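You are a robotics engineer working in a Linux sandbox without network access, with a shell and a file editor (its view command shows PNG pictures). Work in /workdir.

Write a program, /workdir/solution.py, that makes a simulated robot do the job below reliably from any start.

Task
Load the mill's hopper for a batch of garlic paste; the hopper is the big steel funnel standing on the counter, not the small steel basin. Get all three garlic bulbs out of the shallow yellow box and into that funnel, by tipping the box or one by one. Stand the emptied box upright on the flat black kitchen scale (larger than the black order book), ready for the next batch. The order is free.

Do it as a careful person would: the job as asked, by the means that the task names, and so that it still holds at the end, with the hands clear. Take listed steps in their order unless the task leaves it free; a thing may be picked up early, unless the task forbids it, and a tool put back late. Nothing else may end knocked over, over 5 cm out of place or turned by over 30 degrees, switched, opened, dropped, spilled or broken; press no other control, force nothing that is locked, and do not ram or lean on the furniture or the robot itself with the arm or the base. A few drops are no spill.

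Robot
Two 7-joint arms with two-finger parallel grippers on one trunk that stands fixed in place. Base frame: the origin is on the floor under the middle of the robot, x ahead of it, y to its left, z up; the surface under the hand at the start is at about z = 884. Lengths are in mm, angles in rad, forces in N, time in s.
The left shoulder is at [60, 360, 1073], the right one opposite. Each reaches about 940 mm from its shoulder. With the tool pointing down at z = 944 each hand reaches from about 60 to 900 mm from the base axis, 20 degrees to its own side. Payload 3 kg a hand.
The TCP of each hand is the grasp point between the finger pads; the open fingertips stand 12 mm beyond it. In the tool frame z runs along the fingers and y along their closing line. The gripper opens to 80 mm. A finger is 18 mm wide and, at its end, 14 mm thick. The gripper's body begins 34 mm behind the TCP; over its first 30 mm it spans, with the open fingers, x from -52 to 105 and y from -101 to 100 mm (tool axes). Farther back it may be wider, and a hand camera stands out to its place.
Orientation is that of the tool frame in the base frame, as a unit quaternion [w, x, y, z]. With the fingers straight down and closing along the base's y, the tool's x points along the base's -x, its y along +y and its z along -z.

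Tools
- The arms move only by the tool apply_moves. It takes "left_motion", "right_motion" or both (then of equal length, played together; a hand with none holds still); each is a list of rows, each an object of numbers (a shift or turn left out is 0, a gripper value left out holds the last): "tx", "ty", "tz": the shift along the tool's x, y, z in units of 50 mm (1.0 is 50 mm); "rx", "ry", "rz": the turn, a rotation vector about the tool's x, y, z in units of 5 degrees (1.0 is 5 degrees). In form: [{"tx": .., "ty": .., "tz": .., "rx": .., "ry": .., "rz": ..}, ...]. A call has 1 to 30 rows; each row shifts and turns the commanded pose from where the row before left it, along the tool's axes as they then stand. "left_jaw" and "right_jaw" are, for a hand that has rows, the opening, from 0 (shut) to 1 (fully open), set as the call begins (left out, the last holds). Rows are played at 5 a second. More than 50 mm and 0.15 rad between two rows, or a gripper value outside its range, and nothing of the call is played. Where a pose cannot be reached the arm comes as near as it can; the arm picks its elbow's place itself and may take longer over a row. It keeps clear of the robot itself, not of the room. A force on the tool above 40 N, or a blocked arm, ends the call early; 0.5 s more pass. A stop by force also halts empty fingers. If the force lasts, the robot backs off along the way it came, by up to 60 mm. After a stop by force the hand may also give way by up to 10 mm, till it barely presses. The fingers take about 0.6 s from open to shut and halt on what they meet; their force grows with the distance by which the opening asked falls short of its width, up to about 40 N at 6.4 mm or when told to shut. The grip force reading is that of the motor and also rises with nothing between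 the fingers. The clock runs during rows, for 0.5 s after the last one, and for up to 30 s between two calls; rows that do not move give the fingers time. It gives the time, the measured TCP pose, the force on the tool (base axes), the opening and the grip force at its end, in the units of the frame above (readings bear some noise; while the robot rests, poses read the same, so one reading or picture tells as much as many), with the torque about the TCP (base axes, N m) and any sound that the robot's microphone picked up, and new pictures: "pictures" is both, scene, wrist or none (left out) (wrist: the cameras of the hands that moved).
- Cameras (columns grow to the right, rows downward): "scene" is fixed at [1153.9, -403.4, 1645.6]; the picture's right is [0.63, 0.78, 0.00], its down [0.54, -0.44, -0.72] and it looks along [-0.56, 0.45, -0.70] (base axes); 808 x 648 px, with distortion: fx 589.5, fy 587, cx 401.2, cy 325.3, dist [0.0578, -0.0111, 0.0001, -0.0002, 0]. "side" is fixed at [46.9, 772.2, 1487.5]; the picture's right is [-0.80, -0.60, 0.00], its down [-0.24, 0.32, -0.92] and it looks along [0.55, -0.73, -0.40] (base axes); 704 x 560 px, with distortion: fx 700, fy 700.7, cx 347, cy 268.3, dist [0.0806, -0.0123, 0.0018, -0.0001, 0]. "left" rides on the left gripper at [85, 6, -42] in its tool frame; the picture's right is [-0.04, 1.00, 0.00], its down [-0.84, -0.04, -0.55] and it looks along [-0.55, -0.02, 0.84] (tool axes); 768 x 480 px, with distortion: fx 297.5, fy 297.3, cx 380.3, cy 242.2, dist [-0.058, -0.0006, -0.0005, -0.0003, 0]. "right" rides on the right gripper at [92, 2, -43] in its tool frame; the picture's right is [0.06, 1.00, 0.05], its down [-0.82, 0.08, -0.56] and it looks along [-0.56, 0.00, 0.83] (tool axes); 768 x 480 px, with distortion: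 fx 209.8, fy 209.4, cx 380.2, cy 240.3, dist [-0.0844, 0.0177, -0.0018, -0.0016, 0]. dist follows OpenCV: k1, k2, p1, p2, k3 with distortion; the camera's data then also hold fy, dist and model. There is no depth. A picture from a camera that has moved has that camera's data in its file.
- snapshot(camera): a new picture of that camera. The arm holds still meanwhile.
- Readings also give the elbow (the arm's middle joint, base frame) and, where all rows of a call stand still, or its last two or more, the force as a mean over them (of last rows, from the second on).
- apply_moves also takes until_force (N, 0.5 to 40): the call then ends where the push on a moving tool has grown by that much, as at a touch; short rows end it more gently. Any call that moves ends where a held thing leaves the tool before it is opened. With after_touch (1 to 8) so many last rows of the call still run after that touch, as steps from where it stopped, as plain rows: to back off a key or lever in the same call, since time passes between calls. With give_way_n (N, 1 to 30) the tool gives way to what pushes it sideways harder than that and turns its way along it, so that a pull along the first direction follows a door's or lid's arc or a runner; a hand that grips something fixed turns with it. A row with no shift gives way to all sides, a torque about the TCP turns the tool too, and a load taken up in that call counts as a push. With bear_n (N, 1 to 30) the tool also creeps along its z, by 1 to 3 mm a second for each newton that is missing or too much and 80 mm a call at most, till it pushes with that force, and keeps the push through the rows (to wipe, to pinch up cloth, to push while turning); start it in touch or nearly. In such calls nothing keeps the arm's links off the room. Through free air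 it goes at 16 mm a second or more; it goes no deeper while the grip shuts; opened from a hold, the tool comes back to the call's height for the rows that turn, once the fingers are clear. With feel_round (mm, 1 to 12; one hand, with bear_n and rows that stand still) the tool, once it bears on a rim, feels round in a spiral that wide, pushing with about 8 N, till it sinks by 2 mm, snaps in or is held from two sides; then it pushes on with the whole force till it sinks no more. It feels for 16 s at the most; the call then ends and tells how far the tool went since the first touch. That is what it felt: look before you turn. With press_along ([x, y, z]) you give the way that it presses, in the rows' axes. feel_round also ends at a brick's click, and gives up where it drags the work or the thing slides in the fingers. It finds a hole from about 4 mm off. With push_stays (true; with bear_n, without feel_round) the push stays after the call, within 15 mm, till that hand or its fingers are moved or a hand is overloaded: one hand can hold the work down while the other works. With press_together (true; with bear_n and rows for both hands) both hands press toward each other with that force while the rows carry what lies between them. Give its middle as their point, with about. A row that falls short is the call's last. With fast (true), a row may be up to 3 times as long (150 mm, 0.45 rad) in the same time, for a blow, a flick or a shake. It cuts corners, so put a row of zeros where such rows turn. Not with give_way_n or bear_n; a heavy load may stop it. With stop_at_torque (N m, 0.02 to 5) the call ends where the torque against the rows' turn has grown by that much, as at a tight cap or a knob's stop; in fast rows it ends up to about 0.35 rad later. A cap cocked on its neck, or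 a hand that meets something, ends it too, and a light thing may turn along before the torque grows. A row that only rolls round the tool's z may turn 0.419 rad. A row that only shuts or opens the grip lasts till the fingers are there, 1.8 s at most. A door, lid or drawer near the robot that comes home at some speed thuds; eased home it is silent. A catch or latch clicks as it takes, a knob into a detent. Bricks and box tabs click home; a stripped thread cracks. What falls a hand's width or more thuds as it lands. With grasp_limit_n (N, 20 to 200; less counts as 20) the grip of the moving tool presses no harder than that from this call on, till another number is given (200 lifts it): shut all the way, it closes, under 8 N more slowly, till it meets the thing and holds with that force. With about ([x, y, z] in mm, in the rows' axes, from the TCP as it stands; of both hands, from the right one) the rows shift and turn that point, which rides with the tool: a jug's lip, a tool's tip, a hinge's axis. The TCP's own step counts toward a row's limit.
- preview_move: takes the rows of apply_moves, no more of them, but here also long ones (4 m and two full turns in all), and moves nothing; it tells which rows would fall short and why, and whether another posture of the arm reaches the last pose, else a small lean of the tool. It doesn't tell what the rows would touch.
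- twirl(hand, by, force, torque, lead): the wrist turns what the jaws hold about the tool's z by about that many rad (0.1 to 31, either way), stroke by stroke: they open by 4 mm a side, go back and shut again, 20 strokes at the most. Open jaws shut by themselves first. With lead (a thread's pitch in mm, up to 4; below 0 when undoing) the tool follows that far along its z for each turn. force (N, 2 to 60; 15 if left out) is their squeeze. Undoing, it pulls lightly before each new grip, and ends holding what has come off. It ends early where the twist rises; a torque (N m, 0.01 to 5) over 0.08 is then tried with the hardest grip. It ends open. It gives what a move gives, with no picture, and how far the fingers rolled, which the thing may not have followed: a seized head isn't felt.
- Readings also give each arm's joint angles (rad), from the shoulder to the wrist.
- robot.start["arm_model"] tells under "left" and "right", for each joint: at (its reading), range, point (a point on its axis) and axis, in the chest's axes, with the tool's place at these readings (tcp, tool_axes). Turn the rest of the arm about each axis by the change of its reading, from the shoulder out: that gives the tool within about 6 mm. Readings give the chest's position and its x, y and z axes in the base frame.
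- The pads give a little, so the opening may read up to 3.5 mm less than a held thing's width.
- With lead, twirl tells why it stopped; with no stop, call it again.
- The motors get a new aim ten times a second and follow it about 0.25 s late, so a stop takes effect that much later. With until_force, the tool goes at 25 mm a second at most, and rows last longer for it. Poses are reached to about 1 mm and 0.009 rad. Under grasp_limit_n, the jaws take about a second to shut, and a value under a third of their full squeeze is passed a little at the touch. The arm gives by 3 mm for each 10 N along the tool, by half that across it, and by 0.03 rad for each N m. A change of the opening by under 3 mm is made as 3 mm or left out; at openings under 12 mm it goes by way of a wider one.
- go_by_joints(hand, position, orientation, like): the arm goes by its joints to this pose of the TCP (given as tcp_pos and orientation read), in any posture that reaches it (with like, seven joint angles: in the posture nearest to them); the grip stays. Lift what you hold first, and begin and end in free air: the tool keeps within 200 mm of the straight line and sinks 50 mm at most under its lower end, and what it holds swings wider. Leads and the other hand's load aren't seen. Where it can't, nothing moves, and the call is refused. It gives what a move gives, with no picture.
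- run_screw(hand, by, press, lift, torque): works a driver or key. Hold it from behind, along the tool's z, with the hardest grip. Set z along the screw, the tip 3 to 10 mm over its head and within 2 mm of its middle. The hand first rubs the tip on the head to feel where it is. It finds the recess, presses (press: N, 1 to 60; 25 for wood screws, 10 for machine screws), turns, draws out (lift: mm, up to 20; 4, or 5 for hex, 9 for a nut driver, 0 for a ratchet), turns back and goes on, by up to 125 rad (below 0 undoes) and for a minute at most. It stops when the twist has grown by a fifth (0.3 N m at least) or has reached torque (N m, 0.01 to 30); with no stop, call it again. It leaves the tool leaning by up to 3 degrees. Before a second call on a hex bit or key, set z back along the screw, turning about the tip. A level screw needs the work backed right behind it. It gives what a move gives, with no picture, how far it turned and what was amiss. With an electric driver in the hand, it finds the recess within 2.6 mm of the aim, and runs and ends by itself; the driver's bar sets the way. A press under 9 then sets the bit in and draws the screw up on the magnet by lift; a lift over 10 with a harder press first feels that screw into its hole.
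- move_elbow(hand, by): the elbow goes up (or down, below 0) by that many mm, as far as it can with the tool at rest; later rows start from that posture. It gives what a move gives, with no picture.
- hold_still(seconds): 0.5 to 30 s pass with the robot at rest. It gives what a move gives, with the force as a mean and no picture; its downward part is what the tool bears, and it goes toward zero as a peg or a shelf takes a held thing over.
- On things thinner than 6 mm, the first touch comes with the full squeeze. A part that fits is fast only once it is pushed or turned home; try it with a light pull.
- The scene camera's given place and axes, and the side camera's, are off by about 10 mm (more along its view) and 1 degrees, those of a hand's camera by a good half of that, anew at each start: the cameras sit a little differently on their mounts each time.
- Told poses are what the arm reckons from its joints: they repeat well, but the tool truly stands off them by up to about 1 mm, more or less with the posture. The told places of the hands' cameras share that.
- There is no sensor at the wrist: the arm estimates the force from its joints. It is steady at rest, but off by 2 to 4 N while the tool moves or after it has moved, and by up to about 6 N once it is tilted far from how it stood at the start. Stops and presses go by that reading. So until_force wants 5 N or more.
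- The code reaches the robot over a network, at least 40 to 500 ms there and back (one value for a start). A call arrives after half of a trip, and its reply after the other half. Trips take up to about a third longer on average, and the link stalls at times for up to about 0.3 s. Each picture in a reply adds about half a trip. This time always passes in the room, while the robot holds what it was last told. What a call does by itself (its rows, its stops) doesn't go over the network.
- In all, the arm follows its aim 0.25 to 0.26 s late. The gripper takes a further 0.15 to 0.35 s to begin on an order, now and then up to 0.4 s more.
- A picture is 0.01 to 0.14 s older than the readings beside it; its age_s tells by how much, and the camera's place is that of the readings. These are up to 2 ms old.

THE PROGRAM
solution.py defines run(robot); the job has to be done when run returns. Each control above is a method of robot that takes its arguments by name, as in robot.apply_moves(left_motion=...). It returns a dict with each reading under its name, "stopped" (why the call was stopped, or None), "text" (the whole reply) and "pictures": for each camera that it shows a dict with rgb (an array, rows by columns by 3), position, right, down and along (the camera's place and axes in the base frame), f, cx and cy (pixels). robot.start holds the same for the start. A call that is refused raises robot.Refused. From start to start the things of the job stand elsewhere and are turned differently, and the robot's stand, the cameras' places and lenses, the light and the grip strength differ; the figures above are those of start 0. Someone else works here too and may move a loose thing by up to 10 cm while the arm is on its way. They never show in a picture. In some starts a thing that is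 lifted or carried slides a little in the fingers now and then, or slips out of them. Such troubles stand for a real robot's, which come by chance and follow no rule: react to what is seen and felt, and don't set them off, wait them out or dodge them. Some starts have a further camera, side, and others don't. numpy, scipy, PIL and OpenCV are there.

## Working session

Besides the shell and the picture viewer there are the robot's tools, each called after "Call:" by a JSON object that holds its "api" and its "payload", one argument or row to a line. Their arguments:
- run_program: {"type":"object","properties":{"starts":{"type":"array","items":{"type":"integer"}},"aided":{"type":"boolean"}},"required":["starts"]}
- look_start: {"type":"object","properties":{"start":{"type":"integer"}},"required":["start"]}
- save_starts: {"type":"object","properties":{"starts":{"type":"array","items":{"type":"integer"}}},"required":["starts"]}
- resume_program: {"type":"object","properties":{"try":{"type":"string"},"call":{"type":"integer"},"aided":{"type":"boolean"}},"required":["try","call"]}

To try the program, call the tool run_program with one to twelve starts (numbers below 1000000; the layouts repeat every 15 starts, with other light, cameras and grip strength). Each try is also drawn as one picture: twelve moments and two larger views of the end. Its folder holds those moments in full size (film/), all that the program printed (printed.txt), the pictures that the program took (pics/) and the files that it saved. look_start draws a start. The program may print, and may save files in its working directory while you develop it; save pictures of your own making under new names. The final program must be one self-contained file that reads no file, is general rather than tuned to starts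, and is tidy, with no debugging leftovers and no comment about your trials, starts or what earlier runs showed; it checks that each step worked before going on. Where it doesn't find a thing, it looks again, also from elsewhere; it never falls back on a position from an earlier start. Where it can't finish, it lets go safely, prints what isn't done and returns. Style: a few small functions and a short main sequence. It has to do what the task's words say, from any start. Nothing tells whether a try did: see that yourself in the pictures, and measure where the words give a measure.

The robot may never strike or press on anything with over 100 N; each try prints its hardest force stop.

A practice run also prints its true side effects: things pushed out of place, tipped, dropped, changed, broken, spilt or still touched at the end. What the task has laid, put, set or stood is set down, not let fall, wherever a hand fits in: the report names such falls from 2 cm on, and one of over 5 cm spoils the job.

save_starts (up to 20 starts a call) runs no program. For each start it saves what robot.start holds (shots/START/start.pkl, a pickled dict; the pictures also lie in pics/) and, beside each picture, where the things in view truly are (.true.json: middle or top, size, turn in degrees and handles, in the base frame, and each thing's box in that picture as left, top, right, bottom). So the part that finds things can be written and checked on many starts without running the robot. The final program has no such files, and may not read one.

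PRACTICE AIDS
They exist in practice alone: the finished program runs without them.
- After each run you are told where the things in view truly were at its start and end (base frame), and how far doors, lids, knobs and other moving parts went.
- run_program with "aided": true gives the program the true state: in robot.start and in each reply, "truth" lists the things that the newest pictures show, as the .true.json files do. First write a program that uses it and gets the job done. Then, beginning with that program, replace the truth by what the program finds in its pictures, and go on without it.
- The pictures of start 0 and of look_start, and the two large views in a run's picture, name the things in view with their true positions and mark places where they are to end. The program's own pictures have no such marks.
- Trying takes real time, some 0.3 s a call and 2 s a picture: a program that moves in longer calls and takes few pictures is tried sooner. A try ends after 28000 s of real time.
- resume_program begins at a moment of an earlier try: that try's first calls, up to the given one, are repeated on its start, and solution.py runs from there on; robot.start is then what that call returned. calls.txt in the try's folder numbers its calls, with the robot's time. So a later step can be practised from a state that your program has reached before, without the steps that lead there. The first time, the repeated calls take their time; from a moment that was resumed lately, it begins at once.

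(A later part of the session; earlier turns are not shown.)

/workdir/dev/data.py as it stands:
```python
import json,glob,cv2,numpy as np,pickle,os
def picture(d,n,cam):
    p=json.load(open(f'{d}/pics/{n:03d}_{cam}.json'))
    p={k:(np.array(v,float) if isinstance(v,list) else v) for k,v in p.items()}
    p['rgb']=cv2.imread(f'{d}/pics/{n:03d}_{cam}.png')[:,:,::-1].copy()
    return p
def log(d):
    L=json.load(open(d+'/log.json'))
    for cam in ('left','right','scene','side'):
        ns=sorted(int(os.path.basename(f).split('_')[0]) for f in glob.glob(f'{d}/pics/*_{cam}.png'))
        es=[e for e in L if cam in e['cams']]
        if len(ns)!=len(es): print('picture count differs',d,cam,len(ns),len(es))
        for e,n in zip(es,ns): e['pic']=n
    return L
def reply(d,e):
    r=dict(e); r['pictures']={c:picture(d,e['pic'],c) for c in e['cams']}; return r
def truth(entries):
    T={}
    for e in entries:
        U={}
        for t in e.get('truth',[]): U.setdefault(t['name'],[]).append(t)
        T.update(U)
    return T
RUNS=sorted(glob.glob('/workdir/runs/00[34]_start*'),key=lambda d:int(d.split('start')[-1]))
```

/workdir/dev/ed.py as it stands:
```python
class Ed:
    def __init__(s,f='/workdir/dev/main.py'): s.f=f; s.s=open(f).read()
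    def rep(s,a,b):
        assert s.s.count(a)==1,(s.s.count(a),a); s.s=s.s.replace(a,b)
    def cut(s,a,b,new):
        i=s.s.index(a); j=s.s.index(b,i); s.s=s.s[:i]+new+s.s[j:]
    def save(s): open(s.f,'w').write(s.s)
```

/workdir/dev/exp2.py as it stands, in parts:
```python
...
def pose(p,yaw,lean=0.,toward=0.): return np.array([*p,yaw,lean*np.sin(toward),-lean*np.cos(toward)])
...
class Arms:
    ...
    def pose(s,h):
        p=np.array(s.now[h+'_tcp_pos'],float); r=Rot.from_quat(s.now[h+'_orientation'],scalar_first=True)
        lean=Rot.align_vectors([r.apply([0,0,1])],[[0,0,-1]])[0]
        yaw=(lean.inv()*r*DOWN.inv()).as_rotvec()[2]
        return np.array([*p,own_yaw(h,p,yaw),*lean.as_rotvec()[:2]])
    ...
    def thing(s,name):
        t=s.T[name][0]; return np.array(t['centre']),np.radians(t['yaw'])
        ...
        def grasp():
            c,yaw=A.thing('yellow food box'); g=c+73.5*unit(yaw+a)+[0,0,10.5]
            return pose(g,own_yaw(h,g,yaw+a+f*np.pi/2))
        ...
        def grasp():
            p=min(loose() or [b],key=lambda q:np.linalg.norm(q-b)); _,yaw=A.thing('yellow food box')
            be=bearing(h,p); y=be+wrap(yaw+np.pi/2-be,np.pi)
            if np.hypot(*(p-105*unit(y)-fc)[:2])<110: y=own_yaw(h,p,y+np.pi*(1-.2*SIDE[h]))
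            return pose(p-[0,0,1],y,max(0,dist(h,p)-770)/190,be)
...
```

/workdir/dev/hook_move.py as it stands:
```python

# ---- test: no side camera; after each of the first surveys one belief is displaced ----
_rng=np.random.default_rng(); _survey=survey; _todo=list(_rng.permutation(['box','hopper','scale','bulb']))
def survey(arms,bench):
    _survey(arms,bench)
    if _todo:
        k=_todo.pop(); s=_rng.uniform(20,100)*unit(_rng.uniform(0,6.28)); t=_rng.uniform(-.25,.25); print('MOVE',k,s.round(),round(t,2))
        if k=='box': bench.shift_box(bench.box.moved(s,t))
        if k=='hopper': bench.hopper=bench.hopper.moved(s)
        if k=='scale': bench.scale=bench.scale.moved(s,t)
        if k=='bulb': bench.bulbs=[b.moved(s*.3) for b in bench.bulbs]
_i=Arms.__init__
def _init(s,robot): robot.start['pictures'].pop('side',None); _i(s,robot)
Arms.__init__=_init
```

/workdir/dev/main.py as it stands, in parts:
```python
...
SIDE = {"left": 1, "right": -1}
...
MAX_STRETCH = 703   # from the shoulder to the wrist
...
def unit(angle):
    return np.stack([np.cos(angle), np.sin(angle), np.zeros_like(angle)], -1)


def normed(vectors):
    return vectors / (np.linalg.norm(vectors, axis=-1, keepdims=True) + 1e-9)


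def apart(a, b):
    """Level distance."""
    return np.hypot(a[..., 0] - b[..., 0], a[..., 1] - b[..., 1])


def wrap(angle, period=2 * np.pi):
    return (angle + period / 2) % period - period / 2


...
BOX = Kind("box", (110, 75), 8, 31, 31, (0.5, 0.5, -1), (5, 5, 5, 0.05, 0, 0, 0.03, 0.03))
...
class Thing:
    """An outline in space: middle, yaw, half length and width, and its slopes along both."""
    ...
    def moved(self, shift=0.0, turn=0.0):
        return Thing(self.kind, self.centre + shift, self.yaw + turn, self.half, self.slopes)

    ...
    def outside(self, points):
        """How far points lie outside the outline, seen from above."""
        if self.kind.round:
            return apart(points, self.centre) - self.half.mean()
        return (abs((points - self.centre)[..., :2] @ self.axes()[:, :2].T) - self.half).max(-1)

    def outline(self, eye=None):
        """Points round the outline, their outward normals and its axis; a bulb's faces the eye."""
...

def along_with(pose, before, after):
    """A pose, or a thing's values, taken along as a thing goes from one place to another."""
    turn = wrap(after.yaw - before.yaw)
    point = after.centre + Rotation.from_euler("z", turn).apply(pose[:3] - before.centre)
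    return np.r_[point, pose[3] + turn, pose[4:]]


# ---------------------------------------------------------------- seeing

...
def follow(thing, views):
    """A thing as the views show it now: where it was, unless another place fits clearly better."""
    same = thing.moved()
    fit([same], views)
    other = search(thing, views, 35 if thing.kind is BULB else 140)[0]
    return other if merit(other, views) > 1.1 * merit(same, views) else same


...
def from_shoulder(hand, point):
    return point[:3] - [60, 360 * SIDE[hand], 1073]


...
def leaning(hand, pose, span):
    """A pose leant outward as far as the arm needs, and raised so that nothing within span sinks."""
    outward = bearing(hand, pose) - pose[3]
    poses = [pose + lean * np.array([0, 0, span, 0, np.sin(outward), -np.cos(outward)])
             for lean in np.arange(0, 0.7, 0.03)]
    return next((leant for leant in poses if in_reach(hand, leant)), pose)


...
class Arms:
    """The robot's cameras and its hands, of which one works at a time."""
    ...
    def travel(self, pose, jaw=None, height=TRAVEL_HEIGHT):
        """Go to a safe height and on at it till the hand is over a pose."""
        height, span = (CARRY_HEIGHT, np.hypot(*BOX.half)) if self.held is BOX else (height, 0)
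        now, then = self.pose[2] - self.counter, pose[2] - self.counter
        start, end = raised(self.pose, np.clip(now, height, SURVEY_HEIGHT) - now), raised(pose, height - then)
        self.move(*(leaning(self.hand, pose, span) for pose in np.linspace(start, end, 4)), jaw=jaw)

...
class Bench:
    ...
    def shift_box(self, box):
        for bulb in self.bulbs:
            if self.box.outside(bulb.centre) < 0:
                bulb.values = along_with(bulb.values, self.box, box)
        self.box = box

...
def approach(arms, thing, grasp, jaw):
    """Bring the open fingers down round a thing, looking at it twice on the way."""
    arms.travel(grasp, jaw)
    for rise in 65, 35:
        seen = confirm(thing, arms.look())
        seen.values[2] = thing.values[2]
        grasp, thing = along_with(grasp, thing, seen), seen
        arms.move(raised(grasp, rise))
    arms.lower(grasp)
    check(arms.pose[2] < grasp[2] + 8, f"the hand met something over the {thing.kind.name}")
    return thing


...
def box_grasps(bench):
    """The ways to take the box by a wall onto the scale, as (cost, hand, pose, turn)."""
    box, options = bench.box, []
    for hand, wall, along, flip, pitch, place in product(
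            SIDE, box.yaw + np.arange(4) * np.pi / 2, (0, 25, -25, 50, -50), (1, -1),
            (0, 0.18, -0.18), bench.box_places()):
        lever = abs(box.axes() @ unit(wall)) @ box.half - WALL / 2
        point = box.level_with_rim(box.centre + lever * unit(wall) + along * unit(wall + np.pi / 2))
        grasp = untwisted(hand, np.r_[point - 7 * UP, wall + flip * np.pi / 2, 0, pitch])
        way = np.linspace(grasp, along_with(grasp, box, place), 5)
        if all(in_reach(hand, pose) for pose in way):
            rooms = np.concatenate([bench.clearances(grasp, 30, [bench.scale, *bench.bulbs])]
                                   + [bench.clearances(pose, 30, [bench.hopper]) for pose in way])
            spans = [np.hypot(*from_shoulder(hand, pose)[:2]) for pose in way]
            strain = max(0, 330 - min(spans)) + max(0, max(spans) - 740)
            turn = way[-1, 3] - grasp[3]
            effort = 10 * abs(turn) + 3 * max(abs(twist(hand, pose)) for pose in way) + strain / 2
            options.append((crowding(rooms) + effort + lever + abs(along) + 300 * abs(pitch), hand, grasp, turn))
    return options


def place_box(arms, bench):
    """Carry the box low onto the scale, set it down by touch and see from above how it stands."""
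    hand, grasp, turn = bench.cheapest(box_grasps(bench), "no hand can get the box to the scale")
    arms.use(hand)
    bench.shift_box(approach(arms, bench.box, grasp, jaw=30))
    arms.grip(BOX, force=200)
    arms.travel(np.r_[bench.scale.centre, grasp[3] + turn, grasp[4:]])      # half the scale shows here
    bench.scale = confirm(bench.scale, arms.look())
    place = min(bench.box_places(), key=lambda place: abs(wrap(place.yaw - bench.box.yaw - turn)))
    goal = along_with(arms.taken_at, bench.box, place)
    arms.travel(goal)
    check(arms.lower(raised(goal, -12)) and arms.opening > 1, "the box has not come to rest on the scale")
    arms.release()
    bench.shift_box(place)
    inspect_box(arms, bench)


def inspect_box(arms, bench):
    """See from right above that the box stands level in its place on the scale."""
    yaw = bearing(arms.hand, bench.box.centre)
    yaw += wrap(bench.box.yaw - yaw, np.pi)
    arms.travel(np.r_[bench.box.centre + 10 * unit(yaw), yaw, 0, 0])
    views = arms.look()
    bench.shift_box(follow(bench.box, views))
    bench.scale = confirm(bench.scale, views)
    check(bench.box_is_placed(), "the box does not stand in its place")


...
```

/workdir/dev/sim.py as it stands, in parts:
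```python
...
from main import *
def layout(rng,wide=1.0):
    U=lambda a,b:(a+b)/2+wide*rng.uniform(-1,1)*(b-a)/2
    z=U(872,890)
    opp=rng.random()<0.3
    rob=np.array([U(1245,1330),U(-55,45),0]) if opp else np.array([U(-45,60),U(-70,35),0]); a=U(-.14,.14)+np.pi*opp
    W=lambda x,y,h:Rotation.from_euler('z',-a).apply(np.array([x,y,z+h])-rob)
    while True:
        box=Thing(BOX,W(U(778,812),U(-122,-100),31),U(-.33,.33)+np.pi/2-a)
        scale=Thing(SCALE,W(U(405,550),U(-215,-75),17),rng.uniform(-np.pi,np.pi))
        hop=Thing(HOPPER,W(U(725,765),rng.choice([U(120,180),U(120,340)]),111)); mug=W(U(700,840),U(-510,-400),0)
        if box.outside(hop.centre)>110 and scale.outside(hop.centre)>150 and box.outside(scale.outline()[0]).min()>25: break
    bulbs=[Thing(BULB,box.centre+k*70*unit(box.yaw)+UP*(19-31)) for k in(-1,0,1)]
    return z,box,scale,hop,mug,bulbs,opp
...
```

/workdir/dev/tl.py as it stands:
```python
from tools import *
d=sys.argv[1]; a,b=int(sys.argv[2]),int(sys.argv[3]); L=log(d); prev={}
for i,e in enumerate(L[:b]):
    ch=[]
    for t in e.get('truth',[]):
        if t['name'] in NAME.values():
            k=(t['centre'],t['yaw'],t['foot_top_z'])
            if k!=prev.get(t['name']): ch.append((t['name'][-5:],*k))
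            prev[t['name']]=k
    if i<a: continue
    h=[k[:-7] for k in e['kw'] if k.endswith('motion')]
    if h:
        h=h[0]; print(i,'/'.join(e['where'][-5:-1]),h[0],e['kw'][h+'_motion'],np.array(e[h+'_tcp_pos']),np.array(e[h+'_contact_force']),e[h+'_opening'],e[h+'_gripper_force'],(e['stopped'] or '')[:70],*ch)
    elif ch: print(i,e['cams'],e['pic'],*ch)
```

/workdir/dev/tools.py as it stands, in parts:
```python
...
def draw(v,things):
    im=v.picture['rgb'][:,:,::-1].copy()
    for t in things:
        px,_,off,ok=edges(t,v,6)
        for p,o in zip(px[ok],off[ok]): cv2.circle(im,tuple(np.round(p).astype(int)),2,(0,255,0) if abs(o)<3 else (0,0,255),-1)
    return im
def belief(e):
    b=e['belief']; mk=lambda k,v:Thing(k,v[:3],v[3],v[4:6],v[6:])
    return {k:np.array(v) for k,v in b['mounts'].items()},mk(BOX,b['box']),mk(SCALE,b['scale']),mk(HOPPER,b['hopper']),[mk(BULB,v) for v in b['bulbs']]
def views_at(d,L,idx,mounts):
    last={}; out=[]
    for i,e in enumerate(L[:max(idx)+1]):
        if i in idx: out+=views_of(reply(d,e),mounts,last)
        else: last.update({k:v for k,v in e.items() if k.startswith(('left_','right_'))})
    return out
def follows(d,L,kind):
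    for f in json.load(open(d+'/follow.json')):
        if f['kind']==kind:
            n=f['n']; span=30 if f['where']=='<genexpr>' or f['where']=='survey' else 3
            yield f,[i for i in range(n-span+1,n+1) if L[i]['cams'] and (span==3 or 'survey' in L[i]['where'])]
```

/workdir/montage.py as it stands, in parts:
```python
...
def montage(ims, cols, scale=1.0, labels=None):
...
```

```bash
cd /workdir/dev; cat > t21.py <<'E'
from tools import *
M={}
for d in sorted(glob.glob('../runs/'+sys.argv[1])):
    if not os.path.exists(d+'/follow.json'): continue
    L=log(d); out=[]
    for e in L:
        if e['call']=='apply_moves' and e['where'][-3:]==['load_bulb','lower','play']:
            h=[k[:-7] for k in e['kw'] if k.endswith('motion')][0]; p=np.array(e[h+'_tcp_pos'])
            C=[np.array(t['centre'])-p for t in e['truth'] if t['name']=='garlic bulb']
            if C: c=min(C,key=np.linalg.norm); out.append(f"{h[0]}{c[2]:.0f}{'S' if e['stopped'] else ''}")
    el=max(e[h+'_elbow'][2] for e in L for h in SIDE if h+'_elbow' in e), min(e[h+'_elbow'][2] for e in L for h in SIDE if h+'_elbow' in e)
    print(d[-11:],*out,'elbow',el,'cpu',round(L[-1]['cpu']-L[0]['cpu']))
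    for f in json.load(open(d+'/follow.json')):
        if apart(np.array(f['before']),np.array(f['after']))<15:
            M.setdefault((f['kind'],f['where'],L[f['n']]['where'][-2]),[]).append(np.linalg.norm(f['sup']))
for k,v in sorted(M.items()): print(k,len(v),np.sort(v)[:5].round(2).tolist())
E
python t21.py '0[01][048]_*'
```

```text
/008_start1 l0 l2 l1 elbow (1399.0, 1226.1) cpu 32
008_start10 l1 l1 l2 elbow (1400.1, 1169.0) cpu 32
008_start11 l1 l1 l1 elbow (1399.0, 1246.9) cpu 32
008_start12 l1 l2 l2 elbow (1400.1, 1243.1) cpu 34
008_start13 r-1 r-1 r-1 elbow (1399.3, 1142.1) cpu 34
/008_start2 l-2 l0 l2 elbow (1399.1, 1153.9) cpu 33
/008_start4 l-0 l-1 l-0 elbow (1399.0, 1228.1) cpu 31
/008_start5 r-2 r-0 r-1 elbow (1400.0, 1182.1) cpu 30
/008_start6 l0 l-0 l-2 elbow (1400.0, 1143.9) cpu 41
/008_start7 l-3 l-3 l-2 elbow (1399.1, 1150.1) cpu 35
/008_start8 l2 l0 l2 elbow (1400.0, 1165.1) cpu 33
/008_start9 l1 l0 l1 elbow (1400.1, 1169.1) cpu 33
/010_start1 l1 l0 elbow (1399.0, 1143.9) cpu 70
010_start11 l6 l2 elbow (1399.0, 1100.1) cpu 112
/010_start4 l0 l-10 elbow (1399.2, 1142.9) cpu 91
/010_start7 l-0 l0 elbow (1399.1, 1147.9) cpu 104
014_start12 l3 l3 l3 elbow (1399.1, 1160.7) cpu 48
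014_start14 l-1 l-0 l1 elbow (1399.0, 1119.1) cpu 92
014_start18 l2 l-1 l2 elbow (1399.2, 1164.8) cpu 96
/014_start5 r-2 r-2 r-1 elbow (1400.0, 1147.1) cpu 58
('box', '<genexpr>', 'survey') 25 [1.51, 1.54, 1.58, 1.74, 1.74]
('box', 'approach', 'approach') 26 [0.83, 0.9, 1.0, 1.06, 1.07]
('box', 'confirm', 'approach') 34 [0.68, 0.7, 0.78, 0.79, 0.79]
('box', 'inspect_box', 'inspect_box') 35 [0.93, 0.98, 1.05, 1.07, 1.09]
('bulb', 'approach', 'approach') 72 [0.81, 0.82, 0.83, 0.83, 0.86]
('bulb', 'confirm', 'approach') 68 [0.7, 0.77, 0.78, 0.78, 0.78]
('hopper', '<genexpr>', 'survey') 23 [1.3, 1.44, 1.45, 1.46, 1.49]
('hopper', 'confirm', 'load_bulb') 40 [0.74, 0.75, 0.76, 0.76, 0.81]
('hopper', 'load_bulb', 'load_bulb') 72 [0.76, 0.81, 0.83, 0.83, 0.88]
('scale', '<genexpr>', 'survey') 19 [0.67, 0.73, 0.92, 0.97, 1.0]
('scale', 'confirm', 'inspect_box') 14 [0.68, 0.69, 0.73, 0.74, 0.74]
('scale', 'confirm', 'place_box') 8 [0.61, 0.7, 0.71, 0.75, 0.8]
('scale', 'inspect_box', 'inspect_box') 21 [0.58, 0.58, 0.63, 0.65, 0.67]
('scale', 'place_box', 'place_box') 12 [0.34, 0.38, 0.43, 0.48, 0.48]
```

```bash
cd /workdir/dev; cat > hook_reach.py <<'E'

# ---- test: a shorter arm, to exercise the leaning grasps and looks ----
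_survey=survey
def survey(arms,bench):
    _survey(arms,bench)
    if not bench.troubles: globals()['MAX_STRETCH']=min(np.hypot(*from_shoulder(h,t.centre)[:2]) for h in SIDE for t in [max((bench.box,bench.scale),key=lambda t:t.centre[0])])-88-(115 if bench.box.centre[0]<600 else 85); print('stretch',MAX_STRETCH)
_grip=Arms.grip
def _g(s,kind,force): print('grip',kind.name,s.hand,s.pose.round(2).tolist()); _grip(s,kind,force)
Arms.grip=_g
ATTEMPTS=3
E
cat main.py hook_reach.py wrap.py > ../solution.py
```

```text
(no output)
```

Call:
{"api": "run_program", "payload": {
  "starts": [3,11,6,10],
  "aided": true
}}

```text
start 3: the program ran to its end; ended at 330 s after 160 calls; force stops 0; side effects: none; picture: runs/015_start3/film.png
truly, at the start (base frame, mm): garlic bulb middle [528.0, 137.0, 906.0], turned 91.0 degrees; mill hopper middle [546.0, -182.0, 932.0], turned 92.0 degrees; garlic bulb middle [530.0, -3.0, 906.0], turned 91.0 degrees; garlic bulb middle [529.0, 67.0, 906.0], turned 91.0 degrees; yellow food box middle [529.0, 67.0, 892.0], turned -179.0 degrees; kitchen scale middle [813.0, 91.0, 885.0], turned -129.0 degrees; ballpoint pen middle [752.0, -150.0, 881.0], turned 86.0 degrees
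truly, at the end (base frame, mm): garlic bulb middle [571.0, -170.0, 931.0], turned 26.0 degrees; mill hopper middle [546.0, -182.0, 932.0], turned 92.0 degrees; garlic bulb middle [510.0, -173.0, 940.0], turned 77.0 degrees; yellow food box middle [529.0, 67.0, 892.0], turned -179.0 degrees; kitchen scale middle [813.0, 91.0, 885.0], turned -129.0 degrees; mug middle [616.0, 378.0, 932.0], turned 41.0 degrees; steel basin middle [527.0, -702.0, 907.0], turned 84.0 degrees
truly, parts that move: kitchen scale tare button slides from 0 (shut) to 2 (open) mm: -0 at the start, -0 to -0 on the way, -0 at the end; top counter drawer slides from 0 (shut) to 460 (open) mm: 0 at the start, 0 to 0 on the way, 0 at the end; order book cover turns from 0 (shut) to 170 (open) degrees: -0 at the start, -0 to -0 on the way, -0 at the end
stretch 596.5133667441261
grip bulb right [529.4, 66.2, 903.9, 0.81, -0.01, -0.0]
grip bulb right [527.5, 136.4, 904.0, 1.2, -0.0, -0.0]
grip bulb left [531.7, -3.7, 904.7, -1.16, -0.0, 0.0]
Trouble: no hand can get the box to the scale
Trouble: no hand can get the box to the scale
Trouble: no hand can get the box to the scale
Not done: the box not on the scale

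start 11: the program ran to its end; ended at 334 s after 160 calls; force stops 0; side effects: none; picture: runs/015_start11/film.png
truly, at the start (base frame, mm): garlic bulb middle [478.0, 148.0, 917.0], turned 84.0 degrees; mill hopper middle [515.0, -150.0, 943.0], turned 91.0 degrees; garlic bulb middle [465.0, 8.0, 917.0], turned 84.0 degrees; garlic bulb middle [472.0, 78.0, 917.0], turned 84.0 degrees; yellow food box middle [472.0, 78.0, 903.0], turned 174.0 degrees; kitchen scale middle [770.0, 134.0, 896.0], turned -11.0 degrees; ballpoint pen middle [684.0, -100.0, 892.0], turned 124.0 degrees
truly, at the end (base frame, mm): garlic bulb middle [541.0, -140.0, 942.0], turned 24.0 degrees; mill hopper middle [515.0, -150.0, 943.0], turned 91.0 degrees; garlic bulb middle [482.0, -133.0, 952.0], turned 87.0 degrees; yellow food box middle [472.0, 78.0, 903.0], turned 174.0 degrees; kitchen scale middle [770.0, 134.0, 896.0], turned -11.0 degrees; mug middle [427.0, 477.0, 944.0], turned 112.0 degrees; top counter drawer middle [463.0, 436.0, 751.0], slid to 0.0 (shut 0.0, open 460.0); steel basin middle [599.0, -676.0, 918.0], turned 94.0 degrees
truly, parts that move: kitchen scale tare button slides from 0 (shut) to 2 (open) mm: -0 at the start, -0 to -0 on the way, -0 at the end; order book cover turns from 0 (shut) to 170 (open) degrees: -0 at the start, -0 to -0 on the way, -0 at the end; top counter drawer slides from 0 (shut) to 460 (open) mm: 0 at the start, 0 to 0 on the way, 0 at the end
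stretch 541.6559869238198
grip bulb right [472.2, 77.4, 915.8, 0.69, 0.01, -0.0]
grip bulb right [477.8, 147.6, 916.2, 1.47, 0.01, -0.2]
grip bulb left [466.6, 10.5, 915.2, -1.28, -0.0, 0.0]
Trouble: no hand can get the box to the scale
Trouble: no hand can get the box to the scale
Trouble: no hand can get the box to the scale
Not done: the box not on the scale

start 6: the program ran to its end; ended at 211 s after 126 calls; force stops 0; side effects: none; picture: runs/015_start6/film.png
truly, at the start (base frame, mm): garlic bulb middle [812.0, -221.0, 902.0], turned -108.0 degrees; mill hopper middle [788.0, 87.0, 928.0], turned -84.0 degrees; garlic bulb middle [855.0, -88.0, 902.0], turned -108.0 degrees; garlic bulb middle [834.0, -154.0, 902.0], turned -108.0 degrees; yellow food box middle [834.0, -154.0, 888.0], turned -18.0 degrees; kitchen scale middle [500.0, -135.0, 881.0], turned -78.0 degrees; ballpoint pen middle [564.0, 301.0, 877.0], turned 1.0 degrees; ballpoint pen middle [654.0, 63.0, 877.0], turned -51.0 degrees; ballpoint pen middle [575.0, 346.0, 877.0], turned 6.0 degrees; kitchen scale tare button middle [428.0, -207.0, 892.0], slid to -0.0 (shut 0.0, open 2.0); order book cover middle [605.0, 412.0, 881.0], turned to -0.0 degrees (shut 0.0, open 170.0); order book middle [605.0, 412.0, 876.0], turned -86.0 degrees; tissue box middle [435.0, 417.0, 916.0], turned -87.0 degrees
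truly, at the end (base frame, mm): garlic bulb middle [764.0, 116.0, 942.0], turned -7.0 degrees; mill hopper middle [789.0, 87.0, 928.0], turned -84.0 degrees; garlic bulb middle [785.0, 94.0, 902.0], turned -47.0 degrees; garlic bulb middle [803.0, 66.0, 937.0], turned -72.0 degrees; yellow food box middle [512.0, -133.0, 906.0], turned 12.0 degrees; kitchen scale middle [500.0, -135.0, 881.0], turned -78.0 degrees; tissue box middle [435.0, 417.0, 916.0], turned -87.0 degrees; tissue box middle [447.0, 554.0, 916.0], turned -88.0 degrees; dish cloth middle [444.0, -629.0, 890.0], its own corners [[455.0, -528.0, 883.0], [474.0, -645.0, 873.0], [403.0, -740.0, 873.0], [385.0, -528.0, 873.0]], 34% lying open; payment notice middle [373.0, 694.0, 921.0], turned -89.0 degrees; dish cloth middle [532.0, -452.0, 891.0], its own corners [[429.0, -406.0, 873.0], [500.0, -451.0, 873.0], [571.0, -443.0, 873.0], [544.0, -362.0, 873.0]], 27% lying open; kitchen scale tare button middle [428.0, -207.0, 892.0], slid to -0.0 (shut 0.0, open 2.0); ballpoint pen middle [575.0, 346.0, 877.0], turned 6.0 degrees; order book cover middle [605.0, 412.0, 881.0], turned to -0.0 degrees (shut 0.0, open 170.0); order book middle [605.0, 412.0, 876.0], turned -86.0 degrees; ballpoint pen middle [564.0, 301.0, 877.0], turned 1.0 degrees
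truly, parts that move: kitchen scale tare button slides from 0 (shut) to 2 (open) mm: -0 at the start, -0 to -0 on the way, -0 at the end; order book cover turns from 0 (shut) to 170 (open) degrees: -0 at the start, -0 to -0 on the way, -0 at the end
stretch 628.2961524370996
grip box right [748.9, -179.2, 896.7, 1.25, 0.01, 0.0]
grip bulb left [497.3, -63.5, 919.9, -0.96, -0.0, -0.0]
grip bulb left [510.1, -132.8, 919.3, -0.57, 0.0, 0.0]
grip bulb left [525.0, -200.5, 919.3, -1.16, 0.0, -0.2]
Done.

start 10: the program ran to its end; ended at 238 s after 126 calls; force stops 0; side effects: none; picture: runs/015_start10/film.png
truly, at the start (base frame, mm): garlic bulb middle [845.0, -167.0, 905.0], turned -78.0 degrees; mill hopper middle [787.0, 166.0, 931.0], turned -78.0 degrees; garlic bulb middle [815.0, -30.0, 905.0], turned -78.0 degrees; garlic bulb middle [830.0, -98.0, 905.0], turned -78.0 degrees; yellow food box middle [830.0, -98.0, 891.0], turned 12.0 degrees; kitchen scale middle [495.0, -134.0, 884.0], turned 136.0 degrees; ballpoint pen middle [670.0, 140.0, 880.0], turned -88.0 degrees; kitchen scale tare button middle [516.0, -34.0, 894.0], slid to -0.0 (shut 0.0, open 2.0); ballpoint pen middle [541.0, 334.0, 880.0], turned 5.0 degrees; ballpoint pen middle [548.0, 380.0, 880.0], turned 10.0 degrees; order book cover middle [575.0, 447.0, 884.0], turned to -0.0 degrees (shut 0.0, open 170.0); dish cloth middle [554.0, -420.0, 893.0], its own corners [[449.0, -380.0, 876.0], [522.0, -420.0, 876.0], [593.0, -409.0, 876.0], [561.0, -329.0, 876.0]], 27% lying open; order book middle [575.0, 447.0, 879.0], turned -82.0 degrees
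truly, at the end (base frame, mm): garlic bulb middle [757.0, 168.0, 954.0], turned -28.0 degrees; mill hopper middle [787.0, 166.0, 931.0], turned -78.0 degrees; garlic bulb middle [781.0, 171.0, 905.0], turned -35.0 degrees; garlic bulb middle [813.0, 159.0, 931.0], turned -53.0 degrees; yellow food box middle [487.0, -144.0, 909.0], turned 46.0 degrees; kitchen scale middle [495.0, -134.0, 884.0], turned 136.0 degrees; tissue box middle [405.0, 442.0, 919.0], turned -83.0 degrees; tissue box middle [408.0, 579.0, 919.0], turned -84.0 degrees; dish cloth middle [477.0, -602.0, 892.0], its own corners [[482.0, -500.0, 886.0], [508.0, -616.0, 876.0], [443.0, -715.0, 876.0], [412.0, -505.0, 876.0]], 34% lying open; payment notice middle [326.0, 715.0, 924.0], turned -85.0 degrees; dish cloth middle [554.0, -420.0, 893.0], its own corners [[449.0, -380.0, 876.0], [522.0, -420.0, 876.0], [593.0, -409.0, 876.0], [561.0, -329.0, 876.0]], 27% lying open; ballpoint pen middle [548.0, 380.0, 880.0], turned 10.0 degrees; order book cover middle [575.0, 447.0, 884.0], turned to -0.0 degrees (shut 0.0, open 170.0); order book middle [575.0, 447.0, 879.0], turned -82.0 degrees; ballpoint pen middle [541.0, 334.0, 880.0], turned 5.0 degrees
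truly, parts that move: kitchen scale tare button slides from 0 (shut) to 2 (open) mm: -0 at the start, -0 to -0 on the way, -0 at the end; order book cover turns from 0 (shut) to 170 (open) degrees: -0 at the start, -0 to -0 on the way, -0 at the end
stretch 639.9747995634312
grip box right [803.9, -215.0, 898.4, 0.22, 0.0, -0.18]
grip bulb left [433.6, -94.1, 921.9, -0.38, 0.0, -0.0]
grip bulb left [485.2, -144.8, 921.5, -0.19, 0.0, -0.0]
grip bulb left [536.3, -193.5, 921.2, -0.57, 0.0, -0.2]
Done.
```

```bash
cd /workdir/dev; sed -i 's/(115 if/(72 if/' hook_reach.py; cat main.py hook_reach.py wrap.py > ../solution.py
```

```text
(no output)
```

Call:
{"api": "run_program", "payload": {
  "starts": [3,11],
  "aided": true
}}

```text
start 3: the program ran to its end; ended at 302 s after 161 calls; force stops 0; side effects: none; picture: runs/016_start3/film.png
truly, at the start (base frame, mm): garlic bulb middle [528.0, 137.0, 906.0], turned 91.0 degrees; mill hopper middle [546.0, -182.0, 932.0], turned 92.0 degrees; garlic bulb middle [530.0, -3.0, 906.0], turned 91.0 degrees; garlic bulb middle [529.0, 67.0, 906.0], turned 91.0 degrees; yellow food box middle [529.0, 67.0, 892.0], turned -179.0 degrees; kitchen scale middle [813.0, 91.0, 885.0], turned -129.0 degrees; ballpoint pen middle [752.0, -150.0, 881.0], turned 86.0 degrees
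truly, at the end (base frame, mm): garlic bulb middle [570.0, -171.0, 932.0], turned 22.0 degrees; mill hopper middle [546.0, -182.0, 932.0], turned 92.0 degrees; garlic bulb middle [512.0, -168.0, 941.0], turned 82.0 degrees; yellow food box middle [824.0, 82.0, 910.0], turned 141.0 degrees; kitchen scale middle [813.0, 91.0, 885.0], turned -129.0 degrees; mug middle [616.0, 378.0, 932.0], turned 41.0 degrees; steel basin middle [527.0, -702.0, 907.0], turned 84.0 degrees
truly, parts that move: kitchen scale tare button slides from 0 (shut) to 2 (open) mm: -0 at the start, -0 to -0 on the way, -0 at the end; top counter drawer slides from 0 (shut) to 460 (open) mm: 0 at the start, 0 to 0 on the way, 0 at the end; order book cover turns from 0 (shut) to 170 (open) degrees: -0 at the start, -0 to -0 on the way, -0 at the end
stretch 639.5511156505762
grip bulb right [528.8, 66.9, 904.2, 0.8, 0.0, -0.0]
grip bulb right [526.8, 136.2, 905.1, 1.59, -0.01, -0.0]
grip bulb left [529.9, -1.0, 904.9, -1.16, 0.0, -0.0]
Trouble: the box is not seen in its place
grip box left [525.2, 56.2, 899.7, -1.55, -0.0, 0.18]
Done.

start 11: the program ran to its end; ended at 315 s after 161 calls; force stops 0; side effects: none; picture: runs/016_start11/film.png
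truly, at the start (base frame, mm): garlic bulb middle [478.0, 148.0, 917.0], turned 84.0 degrees; mill hopper middle [515.0, -150.0, 943.0], turned 91.0 degrees; garlic bulb middle [465.0, 8.0, 917.0], turned 84.0 degrees; garlic bulb middle [472.0, 78.0, 917.0], turned 84.0 degrees; yellow food box middle [472.0, 78.0, 903.0], turned 174.0 degrees; kitchen scale middle [770.0, 134.0, 896.0], turned -11.0 degrees; ballpoint pen middle [684.0, -100.0, 892.0], turned 124.0 degrees
truly, at the end (base frame, mm): mill hopper middle [523.0, -156.0, 943.0], turned 79.0 degrees; garlic bulb middle [498.0, -129.0, 952.0], turned 59.0 degrees; garlic bulb middle [551.0, -153.0, 942.0], turned 78.0 degrees; yellow food box middle [773.0, 145.0, 921.0], turned -101.0 degrees; kitchen scale middle [770.0, 134.0, 896.0], turned -11.0 degrees; mug middle [427.0, 477.0, 944.0], turned 112.0 degrees; steel basin middle [599.0, -676.0, 918.0], turned 94.0 degrees
truly, parts that move: kitchen scale tare button slides from 0 (shut) to 2 (open) mm: -0 at the start, -0 to -0 on the way, -0 at the end; order book cover turns from 0 (shut) to 170 (open) degrees: -0 at the start, -0 to -0 on the way, -0 at the end; top counter drawer slides from 0 (shut) to 460 (open) mm: 0 at the start, 0 to 0 on the way, 0 at the end
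stretch 584.7334783408058
grip bulb right [476.1, 147.0, 916.6, 1.47, -0.01, 0.0]
grip bulb right [472.5, 77.8, 916.4, 0.69, 0.0, 0.0]
grip bulb left [465.1, 9.6, 916.0, -1.27, 0.0, 0.0]
Trouble: the box is not seen in its place
grip box left [547.8, 141.9, 910.4, -3.24, -0.0, -0.0]
Done.
```

```bash
cd /workdir/dev; cat > t22.py <<'E'
from tools import *
np.set_printoptions(precision=2)
ims=[];lab=[]
for d in sys.argv[1:]:
    L=log(d)
    for f,idx in follows(d,L,'box'):
        if len(idx)>4: continue
        mounts,box,scale,hop,_=belief(L[idx[-1]]); V=views_at(d,L,idx,mounts); a=f['after']
        print(d[-7:],idx[0],L[idx[0]]['where'][-2],(np.array(a)-f['before'])[:4],np.array(f['sup']),np.array(f['sup_other']),f['jumped'])
        ims.append(draw(V[0],[Thing(BOX,a[:3],a[3],a[4:6],a[6:])])); lab.append(f'{d[-7:]} {idx[0]}')
cv2.imwrite('../v/bx.png',montage(ims,4,0.5,lab))
E
python t22.py ../runs/016*; python tl.py ../runs/016_start11 28 170 | grep -B1 opper | cut -c1-220
```

```text
start11 99 approach [-0.17 -2.19 -1.34 -0.  ] [0.75 0.41 0.71] [0.75 0.41 0.71] False
start11 103 approach [ 66.98 -39.38  -0.47   0.01] [0.   0.64 0.71] [0.   0.64 0.71] True
start11 137 approach [-0.01 -1.4  -0.26 -0.  ] [0.75 0.62 0.71] [0.75 0.62 0.71] False
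start11 141 approach [-0.   -0.74 -0.31  0.  ] [0.41 0.4  0.49] [0.41 0.4  0.49] False
start11 158 inspect_box [ 0.02  1.1  -0.71 -0.  ] [0.69 0.59 0.68] [0.69 0.59 0.68] False
_start3 99 approach [ 0.27  0.   -0.41  0.  ] [0.76 0.71 0.71] [0.76 0.71 0.71] False
_start3 103 approach [68.25 15.95 -0.58  0.01] [0.23 0.71 0.71] [0.23 0.71 0.71] True
_start3 137 approach [ 0.1  -0.17  0.05  0.  ] [0.76 0.71 0.71] [0.76 0.71 0.71] False
_start3 141 approach [-0.13  0.01  0.48 -0.  ] [0.57 0.34 0.71] [0.57 0.34 0.71] False
_start3 158 inspect_box [ 0.43 -0.39 -0.08  0.  ] [0.74 0.51 0.71] [0.74 0.51 0.71] False
90 run/work/load_bulb/move l 4 [ 499.2 -130.  1010.2] [ 0.  -0.7 -1.2] 56.7 17.4 
91 run/work/load_bulb/lower l 9 [ 499.3 -131.8  982.4] [-2.3  0.5  3.7] 56.7 17.3  ('opper', [516.0, -151.0, 943.0], 91.0, [887.0, 999.0])
--
146 run/work/place_box/grip l 6 [547.8 142.  910.4] [ 0.2 -0.2 -0.7] 2.9 37.1  ('d box', [538.0, 34.0, 903.0], 174.0, [887.0, 919.0])
147 work/place_box/travel/move l 30 [ 755.6  135.5 1017.8] [-0.9 -0.6 -1.3] 2.9 37.3  ('opper', [523.0, -156.0, 943.0], 79.0, [887.0, 999.0]) ('d box', [855.0, 107.0, 1050.0], -107.0, [993.0, 1107.0])
```

View /workdir/v/bx.png

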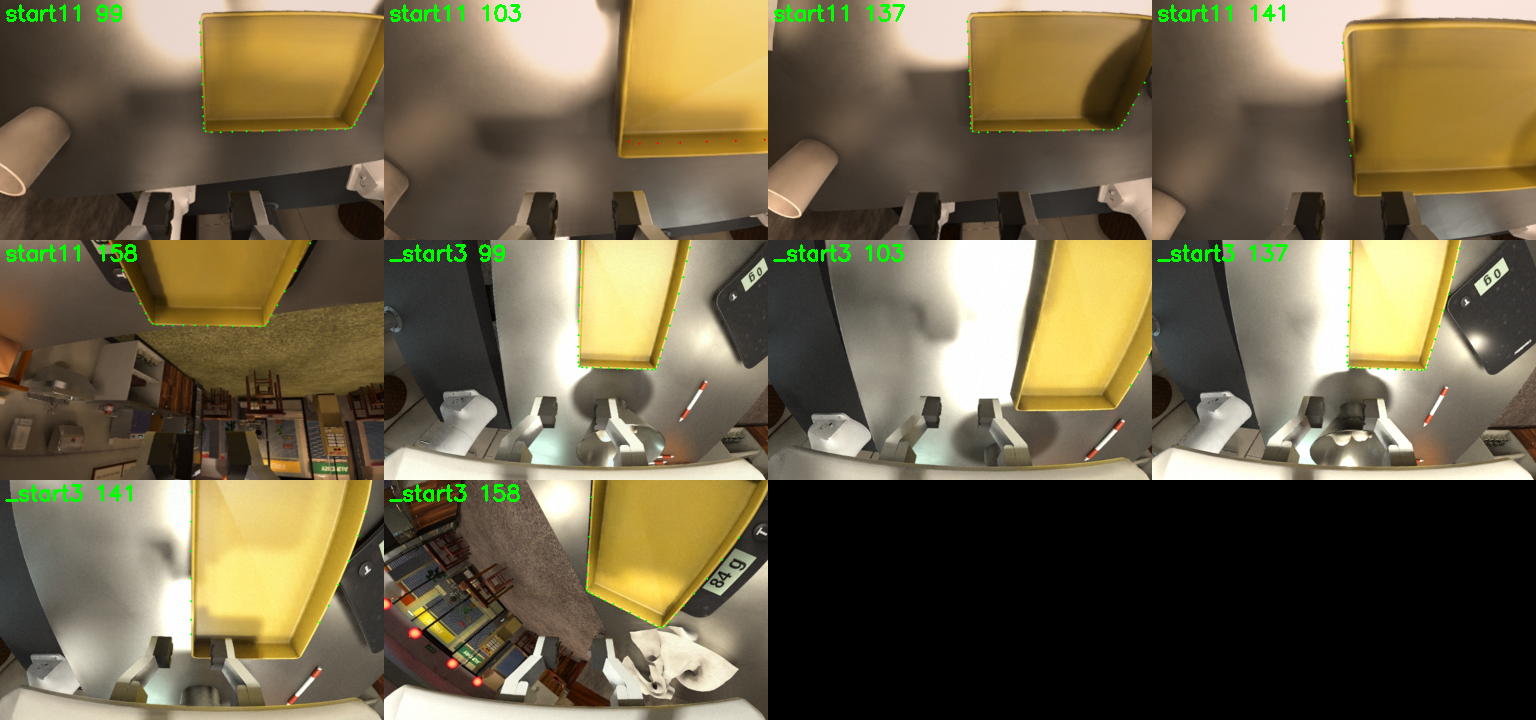

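```bash
cd /workdir/dev; python - <<'E'
from ed import *
e=Ed()
e.cut('def along_with','# ---------------------------------------------------------------- seeing','''def along_with(pose, before, after):
    """A pose taken along as another goes from before to after; a thing's values count as poses."""
    turn = wrap(after[3] - before[3])
    point = after[:3] + Rotation.from_euler("z", turn).apply(pose[:3] - before[:3])
    return np.r_[point, pose[3] + turn, pose[4:]]


''')
e.rep('along_with(bulb.values, self.box, box)','along_with(bulb.values, self.box.values, box.values)')
e.rep('along_with(grasp, thing, seen)','along_with(grasp, thing.values, seen.values)')
e.rep('along_with(grasp, box, place)','along_with(grasp, box.values, place.values)')
e.rep('along_with(arms.taken_at, bench.box, place)','along_with(arms.taken_at, bench.box.values, place.values)')
e.rep('''def place_box(''','''def carry_box(arms, bench, goal):
    """Take the held box over to a pose of the hand, swerving where it would brush the hopper."""
    for pose in np.linspace(arms.pose, goal, 8)[1:-1]:
        values = along_with(bench.box.values, arms.taken_at, pose)
        lack = bench.hopper.half[0] + 10 - Thing(BOX, values[:3], values[3]).outside(bench.hopper.centre)
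        if lack > 0:
            pose[:2] += 1.5 * lack * normed(values[:2] - bench.hopper.centre[:2])
            arms.travel(pose)
    arms.travel(goal)


def place_box(''')
e.rep('''    arms.travel(np.r_[bench.scale.centre, grasp[3] + turn, grasp[4:]])      # half the scale shows here''',
'''    carry_box(arms, bench, np.r_[bench.scale.centre, grasp[3] + turn, grasp[4:]])   # half the scale shows''')
e.rep('''arms.travel(np.r_[bench.box.centre + 10 * unit(yaw), yaw, 0, 0])''','''arms.travel(leaning(arms.hand, np.r_[bench.box.centre + 10 * unit(yaw), yaw, 0, 0], 0))''')
e.save()
e=Ed('sim.py')
e.rep('''    bulbs=[Thing''','''    while MOVE:
        T=[box,scale,hop]; k=rng.integers(3); T[k]=T[k].moved(rng.uniform(40,100)*unit(rng.uniform(0,6.28)),rng.uniform(-.2,.2)*(k<2))
        if T[0].outside(T[2].centre)>65 and T[1].outside(T[2].centre)>65 and T[0].outside(T[1].outline()[0]).min()>5: box,scale,hop=T; break
    bulbs=[Thing''')
e.rep('def layout(','MOVE=len(sys.argv)>4\ndef layout(')
e.save()
E
time (python sim.py 200 300 1.0 m > /tmp/a.txt & python sim.py 300 400 1.0 m > /tmp/b.txt; wait); cat /tmp/a.txt /tmp/b.txt | head -44
```

```text
260 0 [751. -57.] [ 383. -103.] -3 [763. 121.] rB0.0 lg0.0 lg0.0 lg0.0 {'boxhop': (-7, 'place_box733/carry_box723')} 
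289 1 [482.  31.] [847. -29.] -150 [ 435. -144.] lB-0.2 lg-0.2 rg0.4 {'boxhop': (-5, 'place_box733/carry_box723'), 'handmug': (-4, 'place_box733/carry_box723'), 'graspl': (-40, 'load_bulb682/grip509')} no hand can get a bulb to the hopper
297 1 [481. 126.] [722. 150.] -100 [565. -54.] lg0.0 lg0.0 lg-0.2 lB0.0 {'boxhop': (3, 'place_box733/carry_box723')} 
['boxhop', 'boxmug', 'handhop', 'handmug', 'stretch', 'twist', 'near', 'lean', 'graspl']
[[ -7.  47.   8.  -4.  -7.  27. 288. -42. -40.]
 [  3.  70.   8.  40.  -4.  29. 320. -36. -20.]
 [ 31.  90.  16.  82.  -0.  50. 339.  -3. -20.]
 [ 98. 144. 101. 116.   4. 104. 421.   0.   0.]]
307 0 [ 754. -119.] [ 434. -205.] 34 [726. 171.] lg0.0 lg0.4 rg0.0 rB0.0 {'graspl': (-40, 'load_bulb682/grip509')} 
349 0 [750. -90.] [ 377. -116.] 177 [714.  96.] rB0.0 lg0.0 lg0.0 rg0.0 {'boxhop': (4, 'place_box733/carry_box723')} 
350 0 [730. -94.] [ 473. -225.] -35 [735.  83.] rB0.0 lg0.0 lg0.0 lg0.0 {'boxhop': (-9, 'place_box733/carry_box723')} 
352 0 [ 719. -285.] [ 351. -233.] 64 [712.  47.] rg0.0 rg0.0 rg0.0 rB0.0 {'handmug': (-21, 'load_bulb681/approach641')} 
353 1 [540.  70.] [928.  82.] -13 [ 551. -188.] lg0.0 lg0.0 lg0.0 {} no hand can get the box to the scale
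362 0 [897. -12.] [ 481. -111.] -81 [766. 217.] {} no hand can get the box to the scale
365 0 [762. -40.] [ 470. -182.] 79 [745. 145.] rB0.0 lg0.0 lg0.0 lg0.0 {'boxhop': (0, 'place_box733/carry_box723')} 
368 0 [752. -30.] [489. -71.] 133 [711. 148.] rB0.0 lg0.0 lg0.0 lg0.0 {'boxhop': (-6, 'place_box733/carry_box723')} 
370 0 [818. -19.] [ 631. -105.] -155 [753. 212.] rB-0.2 lg0.0 lg0.0 lg-0.2 {'handmug': (-10, 'place_box738/lower488')} 
['boxhop', 'boxmug', 'handhop', 'handmug', 'stretch', 'twist', 'near', 'lean', 'graspl']
[[ -9.  52.   3. -21.  -4.  28. 307. -63. -40.]
 [  0.  59.   8.  19.  -3.  35. 313. -39. -20.]
 [ 22.  88.  22.  55.   1.  47. 344.   0.  -2.]
 [ 87. 142.  96. 115.   5. 107. 420.   0.   0.]]
real	2m47.432s
user	5m2.172s
sys	0m0.234s
```

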